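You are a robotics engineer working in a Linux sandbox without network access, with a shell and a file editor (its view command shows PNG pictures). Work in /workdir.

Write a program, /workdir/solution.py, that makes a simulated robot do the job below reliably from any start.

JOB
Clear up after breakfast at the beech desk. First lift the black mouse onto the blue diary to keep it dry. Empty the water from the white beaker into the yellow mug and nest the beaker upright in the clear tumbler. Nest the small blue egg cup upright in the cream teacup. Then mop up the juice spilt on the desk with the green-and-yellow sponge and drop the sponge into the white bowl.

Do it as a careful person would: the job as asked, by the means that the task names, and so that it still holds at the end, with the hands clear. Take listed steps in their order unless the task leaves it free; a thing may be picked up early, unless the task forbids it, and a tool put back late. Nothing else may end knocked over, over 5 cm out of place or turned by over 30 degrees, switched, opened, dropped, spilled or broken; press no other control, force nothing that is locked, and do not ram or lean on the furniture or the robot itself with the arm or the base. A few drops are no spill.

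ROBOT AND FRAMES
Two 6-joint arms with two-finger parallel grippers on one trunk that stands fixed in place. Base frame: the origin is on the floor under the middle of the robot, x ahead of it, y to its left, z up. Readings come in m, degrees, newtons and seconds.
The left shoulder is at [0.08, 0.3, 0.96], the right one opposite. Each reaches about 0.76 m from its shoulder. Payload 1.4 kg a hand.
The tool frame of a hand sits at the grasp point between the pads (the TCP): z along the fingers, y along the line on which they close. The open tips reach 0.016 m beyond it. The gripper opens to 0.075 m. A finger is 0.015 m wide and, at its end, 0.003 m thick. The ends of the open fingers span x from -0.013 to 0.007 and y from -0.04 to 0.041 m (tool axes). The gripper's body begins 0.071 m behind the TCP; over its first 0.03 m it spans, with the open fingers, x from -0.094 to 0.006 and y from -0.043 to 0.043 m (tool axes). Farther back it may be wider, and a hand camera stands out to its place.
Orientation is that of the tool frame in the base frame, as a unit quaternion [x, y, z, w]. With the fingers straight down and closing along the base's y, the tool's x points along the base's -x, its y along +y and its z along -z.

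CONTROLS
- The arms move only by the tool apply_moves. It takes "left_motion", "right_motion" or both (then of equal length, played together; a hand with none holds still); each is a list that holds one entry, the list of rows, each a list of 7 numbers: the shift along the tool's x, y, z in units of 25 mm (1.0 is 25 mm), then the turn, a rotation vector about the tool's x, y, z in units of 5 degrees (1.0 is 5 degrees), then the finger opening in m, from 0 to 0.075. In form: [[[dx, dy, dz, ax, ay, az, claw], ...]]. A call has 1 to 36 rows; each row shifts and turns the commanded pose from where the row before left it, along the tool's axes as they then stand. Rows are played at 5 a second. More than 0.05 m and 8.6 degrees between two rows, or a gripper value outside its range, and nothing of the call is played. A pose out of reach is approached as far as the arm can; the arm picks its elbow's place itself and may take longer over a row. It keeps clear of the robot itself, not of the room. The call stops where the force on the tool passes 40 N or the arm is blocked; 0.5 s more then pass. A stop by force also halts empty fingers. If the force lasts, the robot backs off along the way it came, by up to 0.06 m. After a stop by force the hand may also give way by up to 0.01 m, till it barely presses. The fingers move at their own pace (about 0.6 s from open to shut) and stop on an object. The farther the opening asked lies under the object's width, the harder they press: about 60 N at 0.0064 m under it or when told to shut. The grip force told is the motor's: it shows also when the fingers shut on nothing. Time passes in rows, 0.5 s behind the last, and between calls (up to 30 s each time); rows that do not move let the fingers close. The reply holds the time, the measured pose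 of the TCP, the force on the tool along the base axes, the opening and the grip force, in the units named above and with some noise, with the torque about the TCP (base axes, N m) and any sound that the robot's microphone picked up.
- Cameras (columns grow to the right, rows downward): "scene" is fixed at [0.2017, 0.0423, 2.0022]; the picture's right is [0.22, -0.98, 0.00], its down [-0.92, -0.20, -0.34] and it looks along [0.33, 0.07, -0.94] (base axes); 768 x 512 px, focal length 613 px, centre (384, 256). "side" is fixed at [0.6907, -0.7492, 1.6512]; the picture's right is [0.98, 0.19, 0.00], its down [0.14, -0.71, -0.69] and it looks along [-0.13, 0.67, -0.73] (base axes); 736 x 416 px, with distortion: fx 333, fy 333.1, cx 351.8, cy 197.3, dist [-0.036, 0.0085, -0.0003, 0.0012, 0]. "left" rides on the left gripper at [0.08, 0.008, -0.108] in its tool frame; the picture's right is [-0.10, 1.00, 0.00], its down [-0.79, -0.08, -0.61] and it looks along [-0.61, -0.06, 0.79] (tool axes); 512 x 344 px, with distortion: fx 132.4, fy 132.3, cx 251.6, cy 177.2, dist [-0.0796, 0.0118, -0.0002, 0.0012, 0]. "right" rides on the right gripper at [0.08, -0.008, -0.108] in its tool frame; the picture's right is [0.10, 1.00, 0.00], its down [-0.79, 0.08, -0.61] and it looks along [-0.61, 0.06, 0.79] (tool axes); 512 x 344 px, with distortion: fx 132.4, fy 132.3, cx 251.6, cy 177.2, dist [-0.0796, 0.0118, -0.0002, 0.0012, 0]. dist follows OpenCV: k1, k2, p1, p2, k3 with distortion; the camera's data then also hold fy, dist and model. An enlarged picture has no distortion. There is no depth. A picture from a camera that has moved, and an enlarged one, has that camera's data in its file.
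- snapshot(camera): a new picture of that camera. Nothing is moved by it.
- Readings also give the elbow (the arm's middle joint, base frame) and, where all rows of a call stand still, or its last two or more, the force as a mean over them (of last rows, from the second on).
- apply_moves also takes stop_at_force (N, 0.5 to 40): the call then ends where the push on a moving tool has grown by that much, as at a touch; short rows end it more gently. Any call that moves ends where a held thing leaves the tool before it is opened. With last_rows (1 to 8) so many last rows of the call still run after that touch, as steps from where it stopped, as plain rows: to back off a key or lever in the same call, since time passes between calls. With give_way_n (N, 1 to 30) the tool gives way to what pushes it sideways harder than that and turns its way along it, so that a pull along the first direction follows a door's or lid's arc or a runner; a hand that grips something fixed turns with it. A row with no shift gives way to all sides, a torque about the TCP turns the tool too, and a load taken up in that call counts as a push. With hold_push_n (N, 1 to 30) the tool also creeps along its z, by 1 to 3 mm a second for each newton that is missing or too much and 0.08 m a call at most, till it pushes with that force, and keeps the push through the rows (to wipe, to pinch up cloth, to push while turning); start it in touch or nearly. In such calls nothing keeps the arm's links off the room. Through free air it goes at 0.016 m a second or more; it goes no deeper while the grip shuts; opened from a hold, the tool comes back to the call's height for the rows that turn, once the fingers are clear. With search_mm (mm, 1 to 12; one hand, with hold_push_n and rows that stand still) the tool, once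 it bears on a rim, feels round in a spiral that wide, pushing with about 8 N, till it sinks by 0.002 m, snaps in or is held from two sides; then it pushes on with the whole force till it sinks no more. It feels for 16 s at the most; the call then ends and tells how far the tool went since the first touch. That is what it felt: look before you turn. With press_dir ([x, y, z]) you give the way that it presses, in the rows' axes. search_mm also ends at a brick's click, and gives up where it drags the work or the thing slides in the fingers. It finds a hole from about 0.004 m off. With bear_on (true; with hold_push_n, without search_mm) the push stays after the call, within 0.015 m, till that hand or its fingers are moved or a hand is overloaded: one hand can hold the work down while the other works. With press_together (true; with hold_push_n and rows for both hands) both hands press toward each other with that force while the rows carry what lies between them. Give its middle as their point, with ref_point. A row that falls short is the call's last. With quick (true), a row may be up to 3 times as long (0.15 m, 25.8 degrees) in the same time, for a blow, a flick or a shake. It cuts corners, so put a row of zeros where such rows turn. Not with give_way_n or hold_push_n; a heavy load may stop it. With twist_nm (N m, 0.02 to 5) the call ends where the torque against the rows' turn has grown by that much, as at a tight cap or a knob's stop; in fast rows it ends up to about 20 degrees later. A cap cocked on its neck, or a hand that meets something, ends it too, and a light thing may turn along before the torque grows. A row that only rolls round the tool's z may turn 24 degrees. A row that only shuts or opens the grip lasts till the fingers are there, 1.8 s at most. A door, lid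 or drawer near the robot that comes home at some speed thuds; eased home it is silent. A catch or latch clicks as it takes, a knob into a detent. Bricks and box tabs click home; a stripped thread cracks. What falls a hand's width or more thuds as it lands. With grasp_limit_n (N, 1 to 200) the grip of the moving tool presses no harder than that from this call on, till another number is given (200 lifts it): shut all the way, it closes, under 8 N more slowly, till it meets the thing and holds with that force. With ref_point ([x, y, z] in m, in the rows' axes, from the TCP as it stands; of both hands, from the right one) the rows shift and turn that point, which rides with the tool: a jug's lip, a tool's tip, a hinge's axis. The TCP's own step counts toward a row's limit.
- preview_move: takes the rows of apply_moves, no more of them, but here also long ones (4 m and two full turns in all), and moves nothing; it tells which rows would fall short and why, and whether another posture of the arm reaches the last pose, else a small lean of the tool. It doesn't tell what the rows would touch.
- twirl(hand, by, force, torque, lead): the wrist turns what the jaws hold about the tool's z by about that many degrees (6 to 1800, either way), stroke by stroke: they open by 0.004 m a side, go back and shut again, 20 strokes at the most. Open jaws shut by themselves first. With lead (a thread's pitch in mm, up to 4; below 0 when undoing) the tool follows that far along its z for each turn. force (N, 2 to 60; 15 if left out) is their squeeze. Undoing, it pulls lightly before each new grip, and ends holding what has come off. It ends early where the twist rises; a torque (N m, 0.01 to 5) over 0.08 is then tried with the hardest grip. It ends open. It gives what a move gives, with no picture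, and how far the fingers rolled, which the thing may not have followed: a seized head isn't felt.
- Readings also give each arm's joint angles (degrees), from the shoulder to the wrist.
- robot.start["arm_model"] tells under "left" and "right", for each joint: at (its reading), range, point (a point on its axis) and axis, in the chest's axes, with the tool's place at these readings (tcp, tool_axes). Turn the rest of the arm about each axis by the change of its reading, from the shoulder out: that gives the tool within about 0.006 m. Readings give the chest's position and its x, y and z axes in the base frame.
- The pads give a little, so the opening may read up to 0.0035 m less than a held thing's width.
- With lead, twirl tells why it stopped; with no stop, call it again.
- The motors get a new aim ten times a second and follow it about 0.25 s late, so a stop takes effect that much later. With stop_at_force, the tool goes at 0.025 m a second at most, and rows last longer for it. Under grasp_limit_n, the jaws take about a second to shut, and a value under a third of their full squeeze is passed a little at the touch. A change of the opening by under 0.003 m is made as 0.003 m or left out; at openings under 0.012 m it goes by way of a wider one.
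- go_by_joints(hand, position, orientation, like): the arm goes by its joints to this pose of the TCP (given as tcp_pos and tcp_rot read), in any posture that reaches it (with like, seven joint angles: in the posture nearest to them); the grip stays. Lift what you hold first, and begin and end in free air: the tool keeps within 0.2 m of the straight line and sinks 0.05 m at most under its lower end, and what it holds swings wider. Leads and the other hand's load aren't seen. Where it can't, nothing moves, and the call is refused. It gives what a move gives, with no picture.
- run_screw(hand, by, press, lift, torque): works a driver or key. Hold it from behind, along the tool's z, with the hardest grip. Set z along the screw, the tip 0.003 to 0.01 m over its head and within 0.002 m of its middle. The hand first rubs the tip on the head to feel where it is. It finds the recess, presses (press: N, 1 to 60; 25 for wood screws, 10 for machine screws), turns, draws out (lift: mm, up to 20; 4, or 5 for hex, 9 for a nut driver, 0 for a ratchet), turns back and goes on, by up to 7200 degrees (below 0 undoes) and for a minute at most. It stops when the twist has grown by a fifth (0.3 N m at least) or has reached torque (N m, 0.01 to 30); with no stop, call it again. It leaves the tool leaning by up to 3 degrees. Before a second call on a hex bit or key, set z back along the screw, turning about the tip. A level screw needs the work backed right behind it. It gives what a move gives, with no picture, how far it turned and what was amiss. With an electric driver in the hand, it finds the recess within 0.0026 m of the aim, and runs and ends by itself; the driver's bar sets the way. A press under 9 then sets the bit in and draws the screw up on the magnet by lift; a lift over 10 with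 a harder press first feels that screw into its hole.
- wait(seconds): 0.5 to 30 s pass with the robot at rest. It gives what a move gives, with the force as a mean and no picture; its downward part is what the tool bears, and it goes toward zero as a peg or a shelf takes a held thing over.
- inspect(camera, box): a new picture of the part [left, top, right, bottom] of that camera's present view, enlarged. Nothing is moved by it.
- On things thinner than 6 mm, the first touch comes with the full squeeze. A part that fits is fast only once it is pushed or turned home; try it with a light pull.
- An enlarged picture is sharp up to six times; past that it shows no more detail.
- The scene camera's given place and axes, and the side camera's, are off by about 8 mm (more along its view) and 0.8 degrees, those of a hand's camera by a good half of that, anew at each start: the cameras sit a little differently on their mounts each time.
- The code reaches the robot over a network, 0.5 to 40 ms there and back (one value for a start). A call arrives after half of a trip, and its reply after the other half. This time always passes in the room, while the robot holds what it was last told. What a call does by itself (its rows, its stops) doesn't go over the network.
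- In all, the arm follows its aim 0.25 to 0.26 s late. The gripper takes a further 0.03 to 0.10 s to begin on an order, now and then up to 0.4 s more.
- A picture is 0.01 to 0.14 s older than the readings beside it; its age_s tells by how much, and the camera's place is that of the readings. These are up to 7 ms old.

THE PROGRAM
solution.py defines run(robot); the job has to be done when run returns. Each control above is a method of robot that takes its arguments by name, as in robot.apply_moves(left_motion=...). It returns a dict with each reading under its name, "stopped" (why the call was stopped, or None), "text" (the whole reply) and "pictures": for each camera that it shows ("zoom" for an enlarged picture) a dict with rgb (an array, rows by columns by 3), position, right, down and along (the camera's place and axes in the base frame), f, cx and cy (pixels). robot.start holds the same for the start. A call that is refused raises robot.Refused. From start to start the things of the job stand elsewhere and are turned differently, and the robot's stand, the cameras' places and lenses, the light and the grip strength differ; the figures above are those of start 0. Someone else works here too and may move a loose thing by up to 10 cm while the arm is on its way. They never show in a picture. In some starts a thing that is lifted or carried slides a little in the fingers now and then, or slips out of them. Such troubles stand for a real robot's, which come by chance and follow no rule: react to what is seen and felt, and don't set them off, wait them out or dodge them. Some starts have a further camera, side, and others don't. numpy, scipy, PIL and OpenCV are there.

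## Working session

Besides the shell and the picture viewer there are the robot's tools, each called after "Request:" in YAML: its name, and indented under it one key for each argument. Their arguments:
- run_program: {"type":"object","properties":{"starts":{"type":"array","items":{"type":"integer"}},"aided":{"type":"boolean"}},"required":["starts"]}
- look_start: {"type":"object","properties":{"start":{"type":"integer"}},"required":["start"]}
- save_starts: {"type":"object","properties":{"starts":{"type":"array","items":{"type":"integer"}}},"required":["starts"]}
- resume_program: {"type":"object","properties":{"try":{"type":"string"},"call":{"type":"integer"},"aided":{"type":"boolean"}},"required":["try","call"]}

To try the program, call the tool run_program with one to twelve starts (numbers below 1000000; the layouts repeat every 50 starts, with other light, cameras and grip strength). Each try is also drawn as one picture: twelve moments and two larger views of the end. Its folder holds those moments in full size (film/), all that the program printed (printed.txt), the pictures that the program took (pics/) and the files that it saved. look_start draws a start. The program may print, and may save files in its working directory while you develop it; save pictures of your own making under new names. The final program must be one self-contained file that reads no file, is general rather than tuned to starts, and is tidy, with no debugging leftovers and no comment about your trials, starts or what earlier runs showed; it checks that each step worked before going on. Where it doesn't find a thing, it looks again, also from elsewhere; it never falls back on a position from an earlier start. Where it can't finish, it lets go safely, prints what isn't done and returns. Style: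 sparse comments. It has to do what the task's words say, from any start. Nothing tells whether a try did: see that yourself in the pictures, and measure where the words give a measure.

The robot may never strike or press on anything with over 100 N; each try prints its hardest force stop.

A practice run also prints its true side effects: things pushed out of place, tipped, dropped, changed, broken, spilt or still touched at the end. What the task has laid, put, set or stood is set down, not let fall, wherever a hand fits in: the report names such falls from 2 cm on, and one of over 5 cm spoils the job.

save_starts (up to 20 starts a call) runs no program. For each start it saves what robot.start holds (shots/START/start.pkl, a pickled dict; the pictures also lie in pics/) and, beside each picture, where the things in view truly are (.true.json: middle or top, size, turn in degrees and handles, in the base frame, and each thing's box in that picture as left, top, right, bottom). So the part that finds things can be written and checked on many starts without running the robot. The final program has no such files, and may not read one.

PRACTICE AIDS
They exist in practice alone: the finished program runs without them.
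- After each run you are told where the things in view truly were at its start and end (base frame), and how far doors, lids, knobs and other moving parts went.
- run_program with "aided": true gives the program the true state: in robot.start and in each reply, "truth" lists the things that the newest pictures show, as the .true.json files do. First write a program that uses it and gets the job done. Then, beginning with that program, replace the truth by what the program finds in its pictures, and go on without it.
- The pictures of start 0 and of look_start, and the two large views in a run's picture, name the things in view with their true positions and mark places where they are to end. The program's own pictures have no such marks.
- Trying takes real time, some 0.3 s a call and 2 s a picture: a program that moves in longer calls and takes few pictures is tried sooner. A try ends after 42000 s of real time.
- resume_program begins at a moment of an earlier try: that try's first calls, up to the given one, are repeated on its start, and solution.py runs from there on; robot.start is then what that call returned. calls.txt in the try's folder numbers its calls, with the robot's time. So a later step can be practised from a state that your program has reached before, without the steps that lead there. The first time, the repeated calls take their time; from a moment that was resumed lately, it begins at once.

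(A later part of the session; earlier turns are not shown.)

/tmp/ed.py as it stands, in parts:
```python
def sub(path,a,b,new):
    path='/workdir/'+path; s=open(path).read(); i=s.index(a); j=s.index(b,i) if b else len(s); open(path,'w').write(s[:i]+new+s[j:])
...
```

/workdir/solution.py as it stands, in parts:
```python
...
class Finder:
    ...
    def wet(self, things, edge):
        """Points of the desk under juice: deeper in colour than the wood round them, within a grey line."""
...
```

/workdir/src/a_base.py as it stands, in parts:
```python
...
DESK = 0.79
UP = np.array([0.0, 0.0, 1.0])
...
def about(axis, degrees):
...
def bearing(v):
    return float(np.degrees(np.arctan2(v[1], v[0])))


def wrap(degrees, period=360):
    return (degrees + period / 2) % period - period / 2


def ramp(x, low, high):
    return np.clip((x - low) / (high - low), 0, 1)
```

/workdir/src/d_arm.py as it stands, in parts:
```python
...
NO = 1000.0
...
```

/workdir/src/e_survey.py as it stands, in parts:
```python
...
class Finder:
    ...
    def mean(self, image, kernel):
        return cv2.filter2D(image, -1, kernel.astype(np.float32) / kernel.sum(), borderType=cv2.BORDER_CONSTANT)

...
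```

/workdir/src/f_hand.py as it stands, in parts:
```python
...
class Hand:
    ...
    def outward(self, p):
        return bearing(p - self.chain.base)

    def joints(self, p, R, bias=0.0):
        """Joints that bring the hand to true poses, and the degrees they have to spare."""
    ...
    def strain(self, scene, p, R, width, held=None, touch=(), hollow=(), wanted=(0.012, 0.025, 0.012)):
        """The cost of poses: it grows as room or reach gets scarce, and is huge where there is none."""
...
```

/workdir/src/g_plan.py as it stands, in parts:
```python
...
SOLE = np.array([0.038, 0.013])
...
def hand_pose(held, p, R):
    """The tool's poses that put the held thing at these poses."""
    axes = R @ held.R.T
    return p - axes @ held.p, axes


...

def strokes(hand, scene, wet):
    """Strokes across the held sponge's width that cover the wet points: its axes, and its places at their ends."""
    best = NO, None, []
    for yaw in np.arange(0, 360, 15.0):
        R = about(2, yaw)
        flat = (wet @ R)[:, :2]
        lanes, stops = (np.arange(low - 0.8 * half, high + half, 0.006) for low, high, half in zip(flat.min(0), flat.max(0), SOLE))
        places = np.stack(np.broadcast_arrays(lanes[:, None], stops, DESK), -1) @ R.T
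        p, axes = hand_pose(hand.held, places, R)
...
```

```bash
cd /workdir; cat src/h_job.py
```

```text
# ---------------------------------------------------------------- the job

HOSTS = {"mouse": "diary", "beaker": "tumbler", "egg cup": "teacup", "sponge": "bowl"}
PRESS = 0.012
RELAY = 40.0


class Job:
    def __init__(self, robot):
        self.robot = robot
        self.offsets = Offsets()
        self.hands = [Hand(robot, name, self.offsets) for name in ("left", "right")]
        self.scene = Scene()
        self.lift = None
        self.puddle = self.wet = None
        self.rounds = 0
        self.poured = False
        self.doubts = []

    # -- seeing

    def zoom(self, camera, box):
        return self.robot.inspect(camera=camera, box=[int(v) for v in box])["pictures"]["zoom"]

    def overhead(self):
        """The overhead camera's whole view, and enlarged ones of the desk."""
        view, tiles = View(self.robot.snapshot(camera="scene")["pictures"]["scene"]), []
        x, y = grid(np.arange(0.46, 0.79, 0.02), np.arange(-0.6, 0.7, 0.02))
        seen = view.project(np.c_[x, y, 0 * x + DESK + 0.04])
        for corner in np.array(grid(range(3), range(3))).T * view.size * 0.325:
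            if np.all((seen > corner + 8) & (seen < corner + view.size * 0.35 - 8), 1).any():
                tiles.append(View(self.zoom("scene", np.r_[corner, corner + view.size * 0.35])))
        return [view, *tiles]

    def survey(self):
        """Draws the hands back and finds everything from above."""
        for hand in self.hands:
            self.park(hand)
        views = self.overhead()
        if self.lift is None:
            finder = Finder(plan_view(views))
            self.lift = finder.height_error(list(self.locate(finder, {}).values()))
        finder = Finder(plan_view(views, self.lift))
        scene, before = self.scene, self.scene.things
        scene.hosts = {}
        scene.things = self.locate(finder, {})
        self.doubts = [name for name in self.doubts
                       if name in before and name in scene.things and norm(before[name].p - scene.things[name].p) < 0.01]
        scene.view, scene.edge = finder.view, scene.edge or finder.front_edge()
        scene.clutter = finder.clutter(list(scene.things.values()), scene.edge)
        self.find_juice(finder)

    def locate(self, finder, known):
        """Adds what the finder sees to the things already known."""
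        found = dict(known)
        held = [hand.held.name for hand in self.hands if hand.held]
        for name in NAMES:
            if name not in held and name not in found:
                host = found.get(HOSTS.get(name))
                thing = finder.guest(name, host) if host else None
                self.scene.hosts.pop(name, None)
                if thing:
                    self.scene.hosts[name] = host.name
                thing = thing or finder.find(name, list(found.values()))
                if thing:
                    found[name] = thing
        for name in HANDLE:
            if name in found and name not in known:
                found[name].handle = finder.handle(found[name], list(found.values()))
        return found

    def find_juice(self, finder):
        """Finds the puddle and, once it has been mopped, what is left of it."""
        if self.puddle is not None and (self.wet is not None or not self.rounds):
            return
        patches = finder.wet(list(self.scene.things.values()), self.scene.edge)
        if self.puddle is None:
            self.puddle = self.wet = finder.puddle(patches, list(self.scene.things.values()))
        else:
            near = [points for points, _ in patches if norm(self.puddle - points.mean(0)).min() < 0.02]
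            self.wet = np.concatenate([np.zeros((0, 3)), *near])

    def seek(self, found):
        """Looks over the desk with the hands' cameras till found() holds."""
        for y, hand in itertools.product((0.3, 0.1, 0.5), self.hands):
            if found():
                break
            if hand.held is None:
                self.get_ready(hand)
                place = np.array([0.56, hand.side * y, 1.03])
                hand.travel(self.scene, (place, tool(hand.outward(place), 38)), self.pace(hand), must=True)
                finder = Finder(plan_view([self.look(hand, check=False)]))
                self.scene.things = self.locate(finder, self.scene.things)
                if self.puddle is None:
                    self.find_juice(finder)
                self.park(hand)
        return found()

    def need(self, name):
        if not self.seek(lambda: name in self.scene.things):
            raise Hopeless("the %s is not to be seen" % name)
        return self.scene.things[name]

    def hand_view(self, hand):
        """The hand camera's picture, placed in tool axes, with the hand itself masked."""
        view = tool_view(self.zoom(hand.name, WIDE_BOX), *hand.read)
        view.p = view.p + hand.mount
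        for block in hand_blocks(hand.width):
            paint(view, view.hidden, block)
        return view

    def look_at_load(self, hand, view):
        """Finds how the held thing lies in the fingers: about as before, unless a slide fits much better."""
        best = 0.45, hand.held
        for scale, doubt in ((0.25, 0.0), (1.3, 0.1)):
            seen = copy.copy(view)
            spread = np.diag(np.square([0.006 * scale, 0.001, 0.006 * scale, 0.04 * scale, 0.12 * scale, 0.05 * scale]))
            fit(seen, [hand.held], {}, spread, np.zeros(3), start=search(seen, [hand.held], spread, np.zeros(3)))
            share, size = agreement(seen, [hand.held]).get(hand.held.name, (0, 0))
            if share - doubt > best[0] and size > 20:
                back = view.R @ seen.R.T
                best = share, hand.held.moved(view.p + back @ (hand.held.p - seen.p), back @ hand.held.R)
            if best[0] > 0.85:
                break
        hand.held = best[1]

    def look(self, hand, focus=None, load=True, check=True):
        """Finds the hand's true pose from the things in its picture, and checks that they have stayed."""
        view = self.hand_view(hand)
        if hand.held:
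            if load:
                self.look_at_load(hand, view)
            for piece in hand.held.pieces():
                paint(view, view.hidden, piece)
            view.hidden = cv2.dilate(view.hidden, disc(3))
        spread = self.offsets.fade(hand, hand.q)
        p, R = hand.pose
        place, axes = p + R @ view.p, R @ view.R
        view.p, view.R = place, axes
        things = [thing.moved() for thing in self.scene.things.values()]
        loose = {thing.name: np.array([0.001, 0.001, 0, 0, 0, 0 if thing.name in CUPS else 0.015]) for thing in things}
        for name in loose:
            if name == focus:
                loose[name] *= 2.5
            elif name in self.scene.hosts:
                loose[name] = np.array([0.005] * 3 + [0.08] * 3)
        _, left = fit(view, things, loose, spread, p, start=search(view, things, spread, p))
        shares = agreement(view, things)
        for thing in things if check else ():
            share, size = shares.get(thing.name, (1, 0))
            if thing.name == focus:
                amiss = share < (0.55, 0.3, 0)[self.doubts.count(focus)]
            else:
                settled = thing.name in (*self.doubts, *self.scene.hosts, *self.scene.hosts.values())
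                amiss = share < 0.2 and norm((thing.p - p)[:2]) < 0.13 and not settled
            if amiss and size > 22:
                self.doubts.append(thing.name)
                raise Trouble("the %s is not where it was" % thing.name)
        if sum(share * min(size, 60) for share, size in shares.values()) > 25:
            rotation = view.R @ axes.T
            self.offsets.learn(hand, hand.q, np.r_[view.p - rotation @ (place - p) - p, turn_of(rotation)], left)
            for thing in things:
                if thing.name == focus and shares.get(focus, (0, 0))[0] > 0.4:
                    self.scene.things[focus] = thing
        return view

    def get_ready(self, hand):
        """Finds where the hand's camera sits, and roughly where the hand is."""
        if hand.mount is not None:
            return
        places = np.array([[0.45, hand.side * y, 0.925] for y in np.arange(0.14, 0.5, 0.03)])
        behind = places[:, None] * [1, 1, 0] + [[x, y, DESK] for x in (0.07, 0.11) for y in (-0.08, 0.08)]
        dark = self.scene.things.get("mouse")
        order = np.abs(np.abs(places[:, 1]) - 0.32) - (10 * np.minimum(gap(dark, behind).min(1), 0.04) if dark else 0)
        best = 0, np.zeros(3)
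        for k in np.argsort(order)[:6:2]:
            hand.move((places[k], tool(0, 5)), speed=0.22)
            error, share = mount_error(tool_view(self.zoom(hand.name, FINGER_BOX), *hand.read), hand.width)
            best = max(best, (share, error), key=lambda pair: pair[0])
            if share > 0.6:
                break
        hand.mount = best[1]
        hand.move((np.array([0.53, hand.side * 0.24, 1.0]), tool(-8 * hand.side, 30)), speed=0.22)
        self.look(hand, check=False)

    # -- moving

    def park(self, hand):
        p, R = hand.pose
        goal = np.array([0.3, hand.side * 0.3, 0.96]), tool(0, 15)
        if hand.held:
            goal = np.array([0.35, hand.side * 0.32, 0.97]), about(2, -bearing(np.cross(R[:, 1], UP))) @ R
        if norm(p - goal[0]) < 0.04:
            return
        if self.scene.view is None:
            hand.move(goal, speed=0.22)
        else:
            hand.travel(self.scene, goal, self.pace(hand), must=True)

    def pace(self, hand):
        if hand.held is None:
            return 0.22
        return 0.09 if hand.held.name == "beaker" and not self.poured else 0.15

    def approach(self, hand, aim, focus):
        """Brings the hand to aim(), with a look on the way if that leads down between things."""
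        poses = hand.free_route(self.scene, aim())
        if way_length(*poses[-2:]) > 0.025:
            hand.move(*poses[:-1], speed=self.pace(hand))
            self.look(hand, focus)
            poses = poses[-1:]
        hand.move(*poses[:-1], aim(), speed=min(self.pace(hand), 0.12 if len(poses) == 1 else 1))
        self.look(hand, focus)

    def line_up(self, hand, aim, focus, within=(0.004, 0.002, 0.005), load=True):
        """Goes to aim() till a look finds the hand there: within so much ahead, aside and in height."""
        for _ in range(4):
            hand.move(aim(), speed=0.07)
            self.look(hand, focus, load)
            (p, R), goal = hand.pose, aim()[0]
            miss = np.abs((goal - p) @ about(2, bearing(np.cross(R[:, 1], UP)))) / within
            if miss.max() < 1:
                break
        if miss.max() > 3:
            raise Trouble("the %s hand does not get to its place" % hand.name)

    def following(self, name, p, R):
        """A pose that goes along with a thing as looks find it more exactly."""
        first = self.scene.things.get(name)

        def aim(lift=0.0):
            if first is None:
                return p + UP * lift, R
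            now = self.scene.things[name]
            rotation = now.R @ first.R.T
            return now.p + rotation @ (p - first.p) + UP * lift, rotation @ R
        return aim

    def nudge(self, hand, name, opening, poses):
        aim = self.following(name, *poses[0])
        hand.opening = opening
        self.approach(hand, lambda: aim(0.035), name)
        self.line_up(hand, lambda: aim(0.012), name, (0.005, 0.004, 0.006))
        shift = aim()[0] - poses[0][0] - UP * PRESS
        hand.move((poses[0][0] + shift, poses[0][1]), speed=0.04, pressing=True)
        hand.move(*[(p + shift, R) for p, R in poses[1:]], speed=0.08, pressing=True)
        hand.rise(0.06)

    def easiest(self, scene, name, later, may_nudge=True):
        plans = [(*taking(hand, scene, scene.things[name], later, may_nudge), hand) for hand in self.hands]
        return min(plans, key=lambda plan: plan[0])

    def take(self, name, later):
        """Picks a thing up, so that what comes later is easy. Returns the hand."""
        for hand in self.hands:
            if hand.mount is None:
                self.get_ready(hand)
                self.park(hand)
        for tries_left in range(4, -1, -1):
            self.need(name)
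            cost, grip, nudge, hand = self.easiest(self.scene, name, later, tries_left > 0)
            if cost > 10 and self.make_way(name, later, cost):
                continue
            if cost >= NO / 2:
                raise Hopeless("no hand gets at the %s" % name)
            if grip:
                self.grasp(hand, name, *grip)
                return hand
            self.nudge(hand, name, *nudge)
            self.survey()
        raise Trouble("the %s stays awkward to take" % name)

    def make_way(self, name, later, cost):
        """Moves the egg cup aside if it stands where the hand has to go."""
        thing, cup = self.scene.things[name], self.scene.things.get("egg cup")
        if cup in (None, thing) or cup.name in self.scene.hosts or norm(cup.p - thing.p) > 0.22:
            return False
        easier, _, _, hand = self.easiest(self.scene.without(cup.name), name, later)
        if easier > cost - 5 or self.easiest(self.scene, cup.name, lambda *_: 0)[0] > 7:
            return False
        ahead, aside = grid(np.arange(-0.2, 0.05, 0.02), [-0.03, 0, 0.03])
        lane = thing.p + np.c_[ahead, aside, 0 * ahead] @ about(2, hand.outward(thing.p)).T
        self.set_aside(self.take(cup.name, lambda *_: 0), cup.p, lane)
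        self.survey()
        return True

    def grasp(self, hand, name, p, R):
        aim = self.following(name, p, R)
        hand.opening = OPEN
        self.approach(hand, lambda: aim(HOVER), name)
        self.line_up(hand, lambda: aim(0.032), name)
        self.line_up(hand, aim, name, (0.005, 0.003, 0.004))
        hand.grip(0, grasp_limit_n=GRIP_FORCE[name])
        if hand.width < GRIP_WIDTH[name] * (0.4 if name == "sponge" else 0.8):
            raise Trouble("the fingers missed the %s" % name)
        hand.held, hand.held_width = in_hand(self.scene.things.pop(name), *hand.pose), hand.width
        hand.held.p[1] -= (hand.held.p - hand.held.R[:, 2] * (hand.held.p @ hand.held.R[:, 2]))[1]
        self.scene.hosts.pop(name, None)
        hand.rise(0.03, 0.06)
        self.look(hand)

    def put(self, hand, host):
        """Stands the held thing on or in a host and lets go."""
        cost, over, _, _ = placing(hand, self.scene, hand.held, host)
        if cost > NO / 2:
            raise Trouble("the %s is out of reach" % host.name)
        self.approach(hand, self.following(host.name, *over), host.name)
        host = self.scene.things.get(host.name, host)
        cost, over, there, short = placing(hand, self.scene, hand.held, host, hand.pose[1])
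        if cost > NO / 2:
            raise Trouble("the hand does not fit by the %s" % host.name)
        seat = self.following(host.name, *hand.carried_at(there))

        def aim(lift):
            return hand_pose(hand.held, *seat(lift))

        clear, snug = over[0][2] - there[0][2], host.name in ("teacup", "tumbler")
        within = (0.003, 0.003, 0.005) if snug else (0.006, 0.006, 0.006)
        self.line_up(hand, lambda: aim(clear - 0.008), host.name, within)
        if snug and clear > 0.045:
            self.line_up(hand, lambda: aim(0.02), host.name, within, load=False)
        hand.move(aim(0 if short else -0.003), speed=0.05, pressing=True)
        thing, hand.held = hand.carried(), None
        self.scene.things[thing.name] = thing
        hand.grip(hand.width + 0.011 if snug else OPEN)
        hand.rise(0.06, 0.08)
        hand.opening = OPEN

    def set_aside(self, hand, toward, avoid=()):
        avoid = np.array([*avoid, *(() if self.puddle is None else self.puddle[::7])])
        spot = parking_spot(hand, self.scene, hand.held, toward * [1, 1, 0] + UP * DESK, avoid)
        if spot is None:
            raise Trouble("there is no room to put the %s down" % hand.held.name)
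        self.put(hand, spot)

    def pour(self, hand, plan):
        def poses():
            return list(zip(*pour_poses(hand.held, self.scene.things["mug"], *plan)))

        self.approach(hand, lambda: poses()[0], "mug")
        self.line_up(hand, lambda: poses()[0], "mug", (0.005, 0.005, 0.007))
        try:
            hand.move(poses()[1], speed=0.1)
            self.look(hand, "mug")
            hand.move(*poses()[2:], speed=0.075)
            for _ in range(3):
                self.robot.wait(seconds=1.5)
                self.look(hand, check=False)
                self.poured = hand.carried().R[2, 2] < np.cos(np.radians(TILTS[-1] - 7))
                if self.poured:
                    break
                hand.move(poses()[-1], speed=0.06)
        finally:
            tilt = np.degrees(np.arccos(hand.carried().R[2, 2]))
            hand.move(*poses()[:max(np.sum(TILTS < tilt - 5), 1)][::-1], speed=0.2)
        if not self.poured:
            raise Trouble("the beaker did not tip far enough")

    def wipe(self, hand, R, first, last):
        def at(place, height):
            return hand_pose(hand.held, place + UP * height, R)

        self.approach(hand, lambda: at(first, 0.025), None)
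        beyond = 0.005 * unit(last - first)
        hand.move(at(first, -0.008), speed=0.04, pressing=True)
        hand.move(at(last + beyond, -0.008), speed=0.04, pressing=True)
        hand.move(at(first - beyond, -0.008), speed=0.04, pressing=True)
        hand.rise(0.03, 0.06)

    def still_wet(self):
        return self.puddle is None or self.wet is None or len(self.wet) > 0

    def mop(self, hand):
        while self.still_wet() and self.rounds < 4:
            R, ends = strokes(hand, self.scene, self.wet)
            for first, last in ends:
                self.wipe(hand, R, first, last)
            self.wet, self.rounds = None, self.rounds + 1
            self.survey()

    # -- the steps

    def effort(self, hand, scene, held):
        """The cost of what is still to be done with a held thing; it is high if the other hand has to take over."""
        cost = min(placing(hand, scene, held, scene.things[HOSTS[held.name]])[0], RELAY)
        if held.name == "beaker" and not self.poured:
            cost += min(pouring(hand, scene, held, scene.things["mug"])[0], 2 * RELAY)
        return cost

    def advance(self, name):
        """Takes a thing, uses it and puts it in its place, as far as one hand can."""
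        self.need(HOSTS[name])
        to_pour = name == "beaker" and not self.poured
        if to_pour:
            self.need("mug")
        if name == "sponge":
            self.seek(lambda: self.puddle is not None)
        hand = next((hand for hand in self.hands if hand.held), None) or self.take(name, self.effort)
        if hand.held.name != name:
            return self.set_aside(hand, hand.pose[0])
        if to_pour:
            cost, plan = pouring(hand, self.scene, hand.held, self.need("mug"))
            if cost > NO / 2:
                return self.set_aside(hand, self.need("mug").p * [1, 0, 1])
            self.pour(hand, plan)
        if name == "sponge" and self.puddle is not None:
            self.mop(hand)
        host = self.need(HOSTS[name])
        if placing(hand, self.scene, hand.held, host)[0] > NO / 2:
            return self.set_aside(hand, host.p * [1, 0, 1])
        return self.put(hand, host)

    def recover(self):
        """After a trouble: empty fingers open, and a low hand rises."""
        for hand in self.hands:
            if hand.held and hand.width < 0.55 * hand.held_width:
                hand.held = None
            with contextlib.suppress(Trouble):
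                if hand.held is None and hand.width < 0.07:
                    hand.grip(OPEN if hand.opening < 0.01 else hand.opening)
                if hand.pose[0][2] < DESK + 0.1:
                    hand.rise(0.045, 0.06)
                hand.opening = hand.opening if hand.held else OPEN

    def step(self, name):
        """Goes on till the overhead picture shows the thing in its place. Returns what is amiss, if anything."""
        amiss, self.doubts, fresh = "it did not stay there", [], self.scene.view is not None
        for _ in range(8):
            try:
                if not fresh:
                    self.survey()
                fresh = False
                if not any(hand.held for hand in self.hands):
                    self.need(name)
                    if self.scene.hosts.get(name) == HOSTS[name]:
                        return None
                self.advance(name)
            except (Trouble, self.robot.Refused) as trouble:
                amiss = str(trouble)
                self.recover()
                if isinstance(trouble, Hopeless):
                    break
        self.let_go()
        return amiss

    def let_go(self):
        """Sets down whatever is still held, and draws the hands back."""
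        for hand in self.hands:
            for _ in range(3):
                try:
                    if hand.held:
                        self.set_aside(hand, hand.pose[0])
                    self.survey()
                    break
                except (Trouble, self.robot.Refused):
                    self.recover()

    def run(self):
        reasons = {name: self.step(name) for name in HOSTS}
        undone = ["the %s is not on or in the %s (%s)" % (name, host, reasons[name] or "it is not seen there at the end")
                  for name, host in HOSTS.items() if self.scene.hosts.get(name) != host]
        undone += ["the beaker is not emptied"] * (not self.poured) + ["the juice is not all mopped up"] * self.still_wet()
        print("Not done: " + "; ".join(undone) if undone else "All done.")


def run(robot):
    Job(robot).run()
```

```bash
cd /workdir; cat lib/tail.py; cat build.py; cat /tmp/m.py; cat lib/ed.py; ls exp tools runs
```

```text
# ===== dev harness =====
import pickle, time, traceback, sys, os
np.set_printoptions(precision=1,suppress=True,linewidth=200)
_L=open('log.txt','w'); _N=[0]; _T=[0.]
def log(*a): print('%6.1f'%_T[0],*a,file=_L,flush=True)
def hpb(R):
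    h=np.degrees(np.arctan2(-R[0,1],R[1,1])); L=about(2,-h)@R@DOWN; return np.array([h,np.degrees(np.arctan2(-L[0,2],L[0,0])),np.degrees(np.arcsin(R[2,1]))])
def _draw(view,things):
    img=np.clip(view.rgb*1.3,0,255).astype(np.uint8)[...,::-1].copy(); img[view.hidden>.5,0]=np.minimum(img[view.hidden>.5,0].astype(int)+40,255)
    for t in things:
        P=tumbler_lines(view,t)[0] if t.name=='tumbler' else outline(view,t)[0]
        for u in view.project(P): cv2.circle(img,tuple(np.round(u*4).astype(int)),3,(255,0,255),-1,shift=2)
    return img
_ag=agreement; _last=[]
def agreement(view,things,only=None):
    r=_ag(view,things,only)
    if only is None and view.size[0]<900: _last.append((_draw(view,things),r))
    return r
def _wrap(cls,name,before=None,after=None):
    f=getattr(cls,name)
    def g(self,*a,**k):
        st=before(self,*a,**k) if before else None
        try: r=f(self,*a,**k); return r
        finally:
            if after: after(self,st,*a,**k)
    setattr(cls,name,g)
def _lb(job,hand,focus=None,*a,**k): _last.clear(); return hand.pose,(job.scene.things[focus].p if focus in job.scene.things else None),hand.held
def _la(job,st,hand,focus=None,*a,**k):
    _N[0]+=1; (p0,R0),f0,h0=st; p,R=hand.pose
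    if _last: cv2.imwrite('look%03d.jpg'%_N[0],np.minimum(_last[0][0],_last[-1][0])//2+np.maximum(_last[0][0],_last[-1][0])//2 if len(_last)>1 else _last[0][0])
    s='look%03d %s d%s r%s'%(_N[0],hand.name[0],(p-p0)*1000,np.degrees(turn_of(R@R0.T)))
    if f0 is not None and focus in job.scene.things: s+=' f%s'%((job.scene.things[focus].p-f0)[:2]*1000)
    if h0 is not None and hand.held: 
        o=lambda h:h.p-h.R[:,2]*(h.p@h.R[:,2]); s+=' held%s%s w%.1f'%(-(hand.held.R.T@hand.held.p)*1000,np.degrees(turn_of(hand.held.R@h0.R.T)),hand.width*1000)
    log(s,' '.join('%s:%.2f/%d'%(n[:3],a,b) for _,r in _last for n,(a,b) in r.items() if b>15))
_wrap(Job,'look',_lb,_la)
def _ma(hand,st,*poses,**k):
    p,R=hand.pose; log('  move',hand.name[0],len(poses),poses[-1][0]*1000,hpb(poses[-1][1]),'err',(p-poses[-1][0])*1000,'%.1f'%np.degrees(norm(turn_of(R.T@poses[-1][1]))),'F',np.array(hand.reading[hand.name+'_contact_force']))
_wrap(Hand,'move',None,_ma)
_wrap(Hand,'grip',None,lambda h,st,o,*a,**k:log('  grip',h.name[0],'%.1f -> %.1f F %.1f'%(o*1000,h.width*1000,h.reading[h.name+'_gripper_force'])))
def _sa(job,st):
    _N[0]+=1; sc=job.scene
    if sc.view is None: return
    im=_draw(sc.view,list(sc.things.values()))
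    if job.wet is not None:
        for u in sc.view.project(job.wet): im[int(round(u[1])),int(round(u[0]))]=(255,255,0)
    cv2.imwrite('survey%03d.jpg'%_N[0],im)
    log('survey%03d'%_N[0],list(sc.hosts),'wet',None if job.wet is None else len(job.wet),'missing',[n for n in NAMES if n not in sc.things],' '.join('%s(%.0f,%.0f%s)'%(n[:3],*t.p[:2]*1000,'' if n in CUPS else ',%.0f'%t.yaw) for n,t in sc.things.items()))
_wrap(Job,'survey',None,_sa)
for _n in ('nudge','grasp','put','pour','mop','set_aside','wipe'): _wrap(Job,_n,lambda j,h,*a,_n=_n,**k:log('==',_n,h.name,a[0] if a and isinstance(a[0],str) else getattr(a[0],'name','') if a else ''))
_ti=Trouble.__init__
def _tinit(self,*a): log('!! Trouble',*a); _ti(self,*a)
Trouble.__init__=_tinit
class Spy:
    def __init__(s,r): s.r=r; s.start=r.start; s.Refused=r.Refused; s.pics=[]; s.moves=[]; s.cost={}
    def __getattr__(s,n):
        f=getattr(s.r,n)
        def g(**k):
            t0=time.time(); r=f(**k); c=s.cost.setdefault(n+k.get('camera','')[:1],[0,0]); c[0]+=1; c[1]+=int(time.time()-t0+.5)
            if n not in('inspect','preview_move'): s.moves.append((n,k,{a:b for a,b in r.items() if a not in('pictures','truth')}))
            _T[0]=r.get('time',_T[0]) or _T[0]
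            if n in('inspect','snapshot'): s.pics.append((_T[0],_N[0]+1,k,r['pictures'],r.get('truth')))
            for key in r:
                if 'sound' in key and r[key]: log('SOUND',r[key])
            return r
        return g
def film(job,tag,hand=None,half=0.13,cams=('side','scene')):
    "outside views of the hand"
    p=hand.pose[0] if hand is not None and not isinstance(hand,np.ndarray) else hand
    for c in cams:
        if c in job.robot.start['pictures']:
            v=View(job.robot.start['pictures'][c]); u=v.project(p); d=half*v.f/v.depth(p)
            box=np.clip(np.r_[u-d,u+d],0,np.r_[v.size,v.size]-1)
            try: cv2.imwrite('film_%s_%s.jpg'%(tag,c),job.zoom(c,box)['rgb'][...,::-1])
            except Exception as e: log('film',e)
EXTRA
def run(robot):
    spy=Spy(robot); t0=time.time()
    try: main(Job(spy))
    except Exception: log(traceback.format_exc()); print(traceback.format_exc()[-600:])
    finally: pickle.dump([p for p in spy.pics if p[2]['camera']!='side'],open('pics.pkl','wb')); pickle.dump((spy.moves,{a:b for a,b in robot.start.items() if a!='pictures'}),open('moves.pkl','wb')); log(spy.cost); print('sim %.0f real %.0f'%(_T[0],time.time()-t0))
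import sys,glob
src=''.join(open(f).read() for f in sorted(glob.glob('/workdir/src/*.py')))
if len(sys.argv)>1:
    extra=open(sys.argv[1]).read() if sys.argv[1]!='dev' else 'def main(job): job.run()\n'
    src+=open('/workdir/lib/tail.py').read().replace('EXTRA\n',extra)
open('/workdir/solution.py','w').write(src); compile(src,'s','exec')
import sys,time; sys.path.insert(0,'/workdir/lib')
from dev import *
ims=[]
for s in (1,3,6,9,12,17,23):
    log,st=pickle.load(open(f'runs/007_start{s}/log.pkl','rb'))
    J=Job(types.SimpleNamespace(start=st)); J.park=lambda h:None; J.overhead=lambda:[View(e['pic']) for e in log if e['tag'] in('scene','tile')]
    J.survey(); sc=J.scene; H=J.hands[0]; T=sc.things
    if s==1: print([ (p,round(float(H.joints(np.array([0.35,0.32,0.97]),tool(0,p))[1]))) for p in range(-20,80,10)])
    T['beaker']=T['beaker'].moved(T['tumbler'].p+UP*0.012)
    sp=T.pop('sponge'); R=tool(sp.yaw,45); H.held=in_hand(sp,sp.p+UP*0.028,R); H.reading=dict(st,left_width=0.037)
    t0=time.time(); R,ends=strokes(H,sc,J.wet); print(s,len(J.wet),'yaw',bearing(R[:,0]),len(ends),'%.1fs'%(time.time()-t0))
    im=np.clip(sc.view.rgb*1.2,0,255).astype(np.uint8)[...,::-1].copy()
    for u in sc.view.project(J.wet): im[int(round(u[1])),int(round(u[0]))]=(255,255,0)
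    for k,(a,b) in enumerate(ends):
        P=np.concatenate([e+np.array([[x,y,0] for x in(-.0465,.0465) for y in(-.02,.02)])@R.T for e in(a,b)])
        cv2.polylines(im,[cv2.convexHull(np.round(sc.view.project(P)).astype(np.int32))],True,[(0,0,255),(0,255,0),(255,0,0)][k])
    cv2.circle(im,tuple(np.round(sc.view.project(T['tumbler'].p)).astype(int)),36,(255,0,255))
    u=np.round(sc.view.project(J.wet.mean(0))).astype(int); ims.append(im[u[1]-130:u[1]+110,u[0]-170:u[0]+170])
ims.append(ims[0]*0)
cv2.imwrite('view/a.png',np.vstack([np.hstack(ims[:4]),np.hstack(ims[4:])]))
def sub(path,a,b,new):
    path='/workdir/'+path; s=open(path).read(); i=s.index(a); j=s.index(b,i) if b else len(s); open(path,'w').write(s[:i]+new+s[j:])
def rep(path,old,new):
    path='/workdir/'+path; s=open(path).read(); assert s.count(old)==1,(path,old,s.count(old)); open(path,'w').write(s.replace(old,new))
exp:
e1.py
e2.py
e3.py

runs:
003_start0
004_start0
005_start0
005_start4
005_start7
006_start1
007_start1
007_start12
007_start17
007_start2
007_start23
007_start3
007_start6
007_start9
008_start12
008_start3
008_start9
009_start3
009_start6
010_start3

tools:
mont.py
plan_all.py
```

```bash
cd /workdir; export OMP_NUM_THREADS=1; python3 - <<'E'
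import sys; sys.path.insert(0,'/workdir/lib')
from ed import *
sub('src/g_plan.py','def strokes(',None,'''def lane_strokes(flat, lanes, stops, cost):
    """Covers points lane by lane from one side: the cost, and each stroke's lane and its first and last stop."""
    runs = [(i, run[cost[i, run] <= 3]) for i in range(len(lanes))
            for run in np.split(np.arange(len(stops)), np.flatnonzero(cost[i] > 3))]
    left, total, found = np.ones(len(flat), bool), 0.0, []
    while left.any() and len(found) < 3:
        options, urge = [], np.exp((flat[left, 0].min() - flat[:, 0]) / 0.02)
        for i, run in runs:
            under = left & (np.abs(flat[:, 0] - lanes[i]) < SOLE[0]) & (len(run) > 0)
            if under.any():
                under &= (flat[:, 1] > stops[run[0]] - SOLE[1]) & (flat[:, 1] < stops[run[-1]] + SOLE[1])
            if under.any():
                ends = np.sort([flat[under, 1].min() + SOLE[1] / 2, flat[under, 1].max() - SOLE[1] / 2])
                ends = np.clip(np.round((ends - stops[0]) / (stops[1] - stops[0])).astype(int), run[0], run[-1])
                effort = cost[i, ends[0]:ends[1] + 1].max() / 3 + ((lanes[i] - flat[:, 0].mean()) / 0.03) ** 2
                options.append((effort - 60 * urge[under].sum() / urge[left].sum(), effort, under, (i, ends)))
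        if not options:
            break
        _, effort, under, stroke = min(options, key=lambda option: option[0])
        left, total = left & ~under, total + effort + 1.5
        found.append(stroke)
    return total + 60 * left.mean(), found


def strokes(hand, scene, wet):
    """Strokes across the held sponge's width that cover the wet points: its axes, and its places at their ends."""
    best = NO, None, []
    for yaw in np.arange(0, 360, 15.0):
        R = about(2, yaw)
        flat = (wet @ R)[:, :2]
        lanes, stops = (np.arange(low - 0.8 * half, high + half, 0.005) for low, high, half in zip(flat.min(0), flat.max(0), SOLE))
        places = np.stack(np.broadcast_arrays(lanes[:, None], stops, DESK), -1) @ R.T
        p, axes = hand_pose(hand.held, places, R)
        if hand.joints(p.mean((0, 1)), axes)[1] < 0:
            continue
        cost = hand.strain(scene, p + UP * 0.02, axes, hand.width, hand.held, wanted=(0.018, 0.025, 0.018))
        cost = np.maximum(cost, hand.strain(scene, p, axes, hand.width, wanted=(0.012, 0.025, 1)))
        cost += 3 * ramp((places - scene.edge[0]) @ scene.edge[1], 0.03, 0) ** 2
        total, found = lane_strokes(flat, lanes, stops, cost)
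        total += (wrap(bearing(np.cross(axes[:, 1], UP)) - hand.outward(wet.mean(0))) / 50) ** 2
        ends = [sorted(places[stroke], key=lambda end: end @ scene.edge[1]) for stroke in found]
        best = min(best, (total, R, ends), key=lambda plan: plan[0])
    return best[1:]
''')
E
python3 /tmp/m.py
```

```text
[(-20, -8), (-10, 3), (0, 13), (10, 24), (20, 35), (30, 45), (40, 44), (50, 34), (60, 24), (70, 14)]
1 829 yaw -59.99999999999999 3 1.3s
3 820 yaw 0.0 3 1.6s
6 831 yaw -14.999999999999996 2 1.4s
9 839 yaw -14.999999999999996 2 1.4s
12 813 yaw -45.000000000000014 3 1.5s
17 846 yaw -14.999999999999996 2 1.3s
23 838 yaw -30.00000000000003 2 1.2s
```

View /workdir/view/a.png

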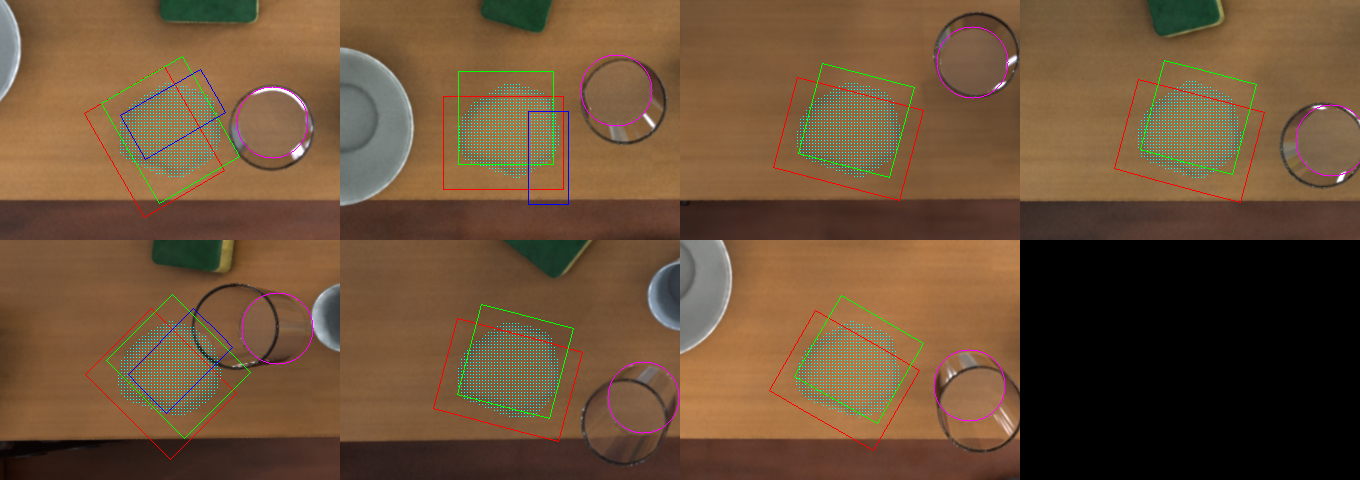

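```bash
cd /workdir; python3 build.py dev
```

```text
(no output)
```

Request:
run_program:
  starts: [3,9,12,5]
  aided: true

```text
start 3: the program ran to its end; ended at 210 s after 185 calls; force stops 0; side effects: none; picture: runs/011_start3/film.png
truly, at the start (base frame, m): computer mouse middle [0.624, -0.343, 0.81], turned -115.0 degrees; diary middle [0.525, -0.487, 0.8], turned 2.0 degrees; tape water cup middle [0.592, 0.051, 0.835], turned 147.0 degrees; mug middle [0.574, -0.064, 0.837], turned -176.0 degrees; tumbler middle [0.57, 0.16, 0.836], turned -90.0 degrees; egg cup middle [0.512, -0.35, 0.821], turned -5.0 degrees; teacup middle [0.594, -0.19, 0.821], turned 42.0 degrees; sponge middle [0.682, 0.253, 0.806]; cereal bowl middle [0.544, 0.432, 0.824], turned 95.0 degrees; audio lead middle [0.726, -0.401, 0.792]; keyboard minus key middle [0.751, -0.233, 0.82], slid to -0.0 (shut 0.0, open 0.002); keyboard plus key middle [0.751, -0.193, 0.82], slid to -0.0 (shut 0.0, open 0.002); keyboard right key middle [0.779, -0.233, 0.82], slid to -0.0 (shut 0.0, open 0.002); keyboard left key middle [0.779, -0.193, 0.82], slid to -0.0 (shut 0.0, open 0.002); memory stick dock middle [0.76, 0.48, 0.802], turned -90.0 degrees; keyboard key y middle [0.768, 0.116, 0.817], slid to -0.0 (shut 0.0, open 0.002)
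truly, at the end (base frame, m): computer mouse middle [0.535, -0.488, 0.83], turned -90.0 degrees; diary middle [0.525, -0.487, 0.8], turned 6.0 degrees; tape water cup middle [0.572, 0.162, 0.847], turned -176.0 degrees; mug middle [0.574, -0.064, 0.837], turned -176.0 degrees; tumbler middle [0.57, 0.16, 0.836], turned -90.0 degrees; egg cup middle [0.585, -0.199, 0.828], turned 13.0 degrees; teacup middle [0.594, -0.19, 0.821], turned 42.0 degrees; sponge middle [0.545, 0.432, 0.83]; cereal bowl middle [0.544, 0.432, 0.824], turned 95.0 degrees
truly, parts that move: keyboard minus key slides from 0 (shut) to 2 (open) mm: -0 at the start, -0 to -0 on the way, -0 at the end; keyboard plus key slides from 0 (shut) to 2 (open) mm: -0 at the start, -0 to -0 on the way, -0 at the end; keyboard right key slides from 0 (shut) to 2 (open) mm: -0 at the start, -0 to -0 on the way, -0 at the end; keyboard left key slides from 0 (shut) to 2 (open) mm: -0 at the start, -0 to -0 on the way, -0 at the end; keyboard key y slides from 0 (shut) to 2 (open) mm: -0 at the start, -0 to -0 on the way, -0 at the end; keyboard down key slides from 0 (shut) to 2 (open) mm: -0 at the start, -0 to -0 on the way, -0 at the end; keyboard up key slides from 0 (shut) to 2 (open) mm: -0 at the start, -0 to -0 on the way, -0 at the end; keyboard key x slides from 0 (shut) to 2 (open) mm: -0 at the start, -0 to -0 on the way, -0 at the end
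All done.
sim 210 real 2565

start 9: the program ran to its end; ended at 227 s after 190 calls; force stops 0; side effects: none; picture: runs/011_start9/film.png
truly, at the start (base frame, m): computer mouse middle [0.63, -0.404, 0.81], turned 173.0 degrees; diary middle [0.525, -0.537, 0.8], turned 2.0 degrees; tape water cup middle [0.665, -0.049, 0.835], turned -93.0 degrees; mug middle [0.55, -0.07, 0.837], turned 34.0 degrees; tumbler middle [0.52, 0.076, 0.836], turned -170.0 degrees; egg cup middle [0.512, -0.393, 0.821], turned -168.0 degrees; teacup middle [0.545, -0.254, 0.821], turned -156.0 degrees; sponge middle [0.676, 0.224, 0.806]; cereal bowl middle [0.641, 0.468, 0.824], turned -94.0 degrees; amplifier middle [0.634, 0.54, 0.696], turned -90.0 degrees; memory stick dock middle [0.76, 0.43, 0.802], turned -90.0 degrees; desk pedestal first drawer middle [0.619, 0.522, 0.579], slid to 0.0 (shut 0.0, open 0.296); keyboard key y middle [0.768, 0.066, 0.817], slid to -0.0 (shut 0.0, open 0.002)
truly, at the end (base frame, m): computer mouse middle [0.536, -0.535, 0.83], turned 90.0 degrees; diary middle [0.525, -0.537, 0.8], turned 0.0 degrees; tape water cup middle [0.521, 0.075, 0.847], turned -100.0 degrees; mug middle [0.55, -0.07, 0.837], turned 34.0 degrees; tumbler middle [0.52, 0.076, 0.836], turned -170.0 degrees; egg cup middle [0.557, -0.249, 0.828], turned -152.0 degrees; teacup middle [0.545, -0.254, 0.821], turned -156.0 degrees; sponge middle [0.642, 0.47, 0.83]; cereal bowl middle [0.641, 0.468, 0.824], turned -94.0 degrees
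truly, parts that move: desk pedestal first drawer slides from 0 (shut) to 296 (open) mm: 0 at the start, 0 to 0 on the way, 0 at the end; keyboard key y slides from 0 (shut) to 2 (open) mm: -0 at the start, -0 to -0 on the way, -0 at the end; keyboard key x slides from 0 (shut) to 2 (open) mm: -0 at the start, -0 to -0 on the way, -0 at the end; keyboard key a slides from 0 (shut) to 2 (open) mm: -0 at the start, -0 to -0 on the way, -0 at the end; keyboard key c slides from 0 (shut) to 2 (open) mm: -0 at the start, -0 to -0 on the way, -0 at the end; keyboard key s slides from 0 (shut) to 2 (open) mm: -0 at the start, -0 to -0 on the way, -0 at the end; keyboard minus key slides from 0 (shut) to 2 (open) mm: -0 at the start, -0 to -0 on the way, -0 at the end; keyboard plus key slides from 0 (shut) to 2 (open) mm: -0 at the start, -0 to -0 on the way, -0 at the end
All done.
sim 227 real 2639

start 12: the program ran to its end; ended at 261 s after 204 calls; force stops 0; side effects: none; picture: runs/011_start12/film.png
truly, at the start (base frame, m): computer mouse middle [0.64, -0.36, 0.81], turned -90.0 degrees; diary middle [0.525, -0.487, 0.8], turned 2.0 degrees; tape water cup middle [0.577, 0.058, 0.835], turned 0.0 degrees; mug middle [0.514, -0.052, 0.837], turned -142.0 degrees; tumbler middle [0.57, 0.16, 0.836], turned -90.0 degrees; egg cup middle [0.533, -0.33, 0.821], turned 17.0 degrees; teacup middle [0.634, -0.209, 0.821], turned -112.0 degrees; sponge middle [0.676, 0.231, 0.806]; cereal bowl middle [0.535, 0.494, 0.824], turned -17.0 degrees; memory stick dock middle [0.76, 0.48, 0.802], turned -90.0 degrees; keyboard key y middle [0.768, 0.116, 0.817], slid to -0.0 (shut 0.0, open 0.002); amplifier middle [0.634, 0.59, 0.696], turned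 -90.0 degrees; keyboard key x middle [0.768, 0.096, 0.817], slid to -0.0 (shut 0.0, open 0.002); audio lead middle [0.726, -0.401, 0.792]; keyboard key a middle [0.791, 0.123, 0.817], slid to -0.0 (shut 0.0, open 0.002); keyboard key c middle [0.768, 0.077, 0.818], slid to -0.0 (shut 0.0, open 0.002)
truly, at the end (base frame, m): computer mouse middle [0.535, -0.488, 0.83], turned -91.0 degrees; diary middle [0.525, -0.487, 0.8], turned 5.0 degrees; tape water cup middle [0.574, 0.158, 0.847], turned 31.0 degrees; mug middle [0.512, -0.051, 0.837], turned -146.0 degrees; tumbler middle [0.57, 0.16, 0.836], turned -90.0 degrees; egg cup middle [0.639, -0.197, 0.828], turned 49.0 degrees; teacup middle [0.635, -0.209, 0.821], turned -112.0 degrees; sponge middle [0.537, 0.496, 0.83]; cereal bowl middle [0.535, 0.494, 0.824], turned -17.0 degrees
truly, parts that move: keyboard key y slides from 0 (shut) to 2 (open) mm: -0 at the start, -0 to -0 on the way, -0 at the end; keyboard key x slides from 0 (shut) to 2 (open) mm: -0 at the start, -0 to -0 on the way, -0 at the end; keyboard key a slides from 0 (shut) to 2 (open) mm: -0 at the start, -0 to -0 on the way, -0 at the end; keyboard key c slides from 0 (shut) to 2 (open) mm: -0 at the start, -0 to -0 on the way, -0 at the end; keyboard key s slides from 0 (shut) to 2 (open) mm: -0 at the start, -0 to -0 on the way, -0 at the end; keyboard space key slides from 0 (shut) to 2 (open) mm: -0 at the start, -0 to -0 on the way, -0 at the end; keyboard key v slides from 0 (shut) to 2 (open) mm: -0 at the start, -0 to -0 on the way, -0 at the end; keyboard minus key slides from 0 (shut) to 2 (open) mm: -0 at the start, -0 to -0 on the way, -0 at the end
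All done.
sim 261 real 2797

start 5: the program ran to its end; ended at 200 s after 173 calls; force stops 0; side effects: none; picture: runs/011_start5/film.png
truly, at the start (base frame, m): computer mouse middle [0.641, -0.241, 0.81], turned 104.0 degrees; diary middle [0.525, -0.387, 0.8], turned 2.0 degrees; tape water cup middle [0.662, 0.197, 0.835], turned 115.0 degrees; mug middle [0.557, 0.037, 0.837], turned 26.0 degrees; tumbler middle [0.51, 0.187, 0.836], turned -104.0 degrees; egg cup middle [0.484, -0.203, 0.821], turned -83.0 degrees; teacup middle [0.598, -0.112, 0.821], turned 92.0 degrees; sponge middle [0.649, 0.361, 0.806]; cereal bowl middle [0.554, 0.546, 0.824], turned -114.0 degrees; audio lead middle [0.726, -0.301, 0.792]; keyboard key y middle [0.768, 0.216, 0.817], slid to -0.0 (shut 0.0, open 0.002); keyboard space key middle [0.743, 0.132, 0.818], slid to -0.0 (shut 0.0, open 0.002); keyboard key x middle [0.768, 0.196, 0.817], slid to -0.0 (shut 0.0, open 0.002); keyboard minus key middle [0.751, -0.133, 0.82], slid to -0.0 (shut 0.0, open 0.002); keyboard key c middle [0.768, 0.177, 0.818], slid to -0.0 (shut 0.0, open 0.002); keyboard key v middle [0.768, 0.157, 0.818], slid to -0.0 (shut 0.0, open 0.002)
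truly, at the end (base frame, m): computer mouse middle [0.536, -0.388, 0.83], turned 90.0 degrees; diary middle [0.525, -0.387, 0.8], turned 6.0 degrees; tape water cup middle [0.514, 0.186, 0.847], turned 128.0 degrees; mug middle [0.557, 0.037, 0.837], turned 27.0 degrees; tumbler middle [0.51, 0.187, 0.836], turned -104.0 degrees; egg cup middle [0.598, -0.123, 0.828], turned -78.0 degrees; teacup middle [0.598, -0.112, 0.821], turned 92.0 degrees; sponge middle [0.556, 0.549, 0.831]; cereal bowl middle [0.554, 0.546, 0.824], turned -114.0 degrees; audio lead middle [0.726, -0.301, 0.792]
truly, parts that move: keyboard key y slides from 0 (shut) to 2 (open) mm: -0 at the start, -0 to -0 on the way, -0 at the end; keyboard space key slides from 0 (shut) to 2 (open) mm: -0 at the start, -0 to -0 on the way, -0 at the end; keyboard key x slides from 0 (shut) to 2 (open) mm: -0 at the start, -0 to -0 on the way, -0 at the end; keyboard minus key slides from 0 (shut) to 2 (open) mm: -0 at the start, -0 to -0 on the way, -0 at the end; keyboard key c slides from 0 (shut) to 2 (open) mm: -0 at the start, -0 to -0 on the way, -0 at the end; keyboard key v slides from 0 (shut) to 2 (open) mm: -0 at the start, -0 to -0 on the way, -0 at the end; keyboard plus key slides from 0 (shut) to 2 (open) mm: -0 at the start, -0 to -0 on the way, -0 at the end; keyboard right key slides from 0 (shut) to 2 (open) mm: -0 at the start, -0 to -0 on the way, -0 at the end
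All done.
sim 200 real 2473
```

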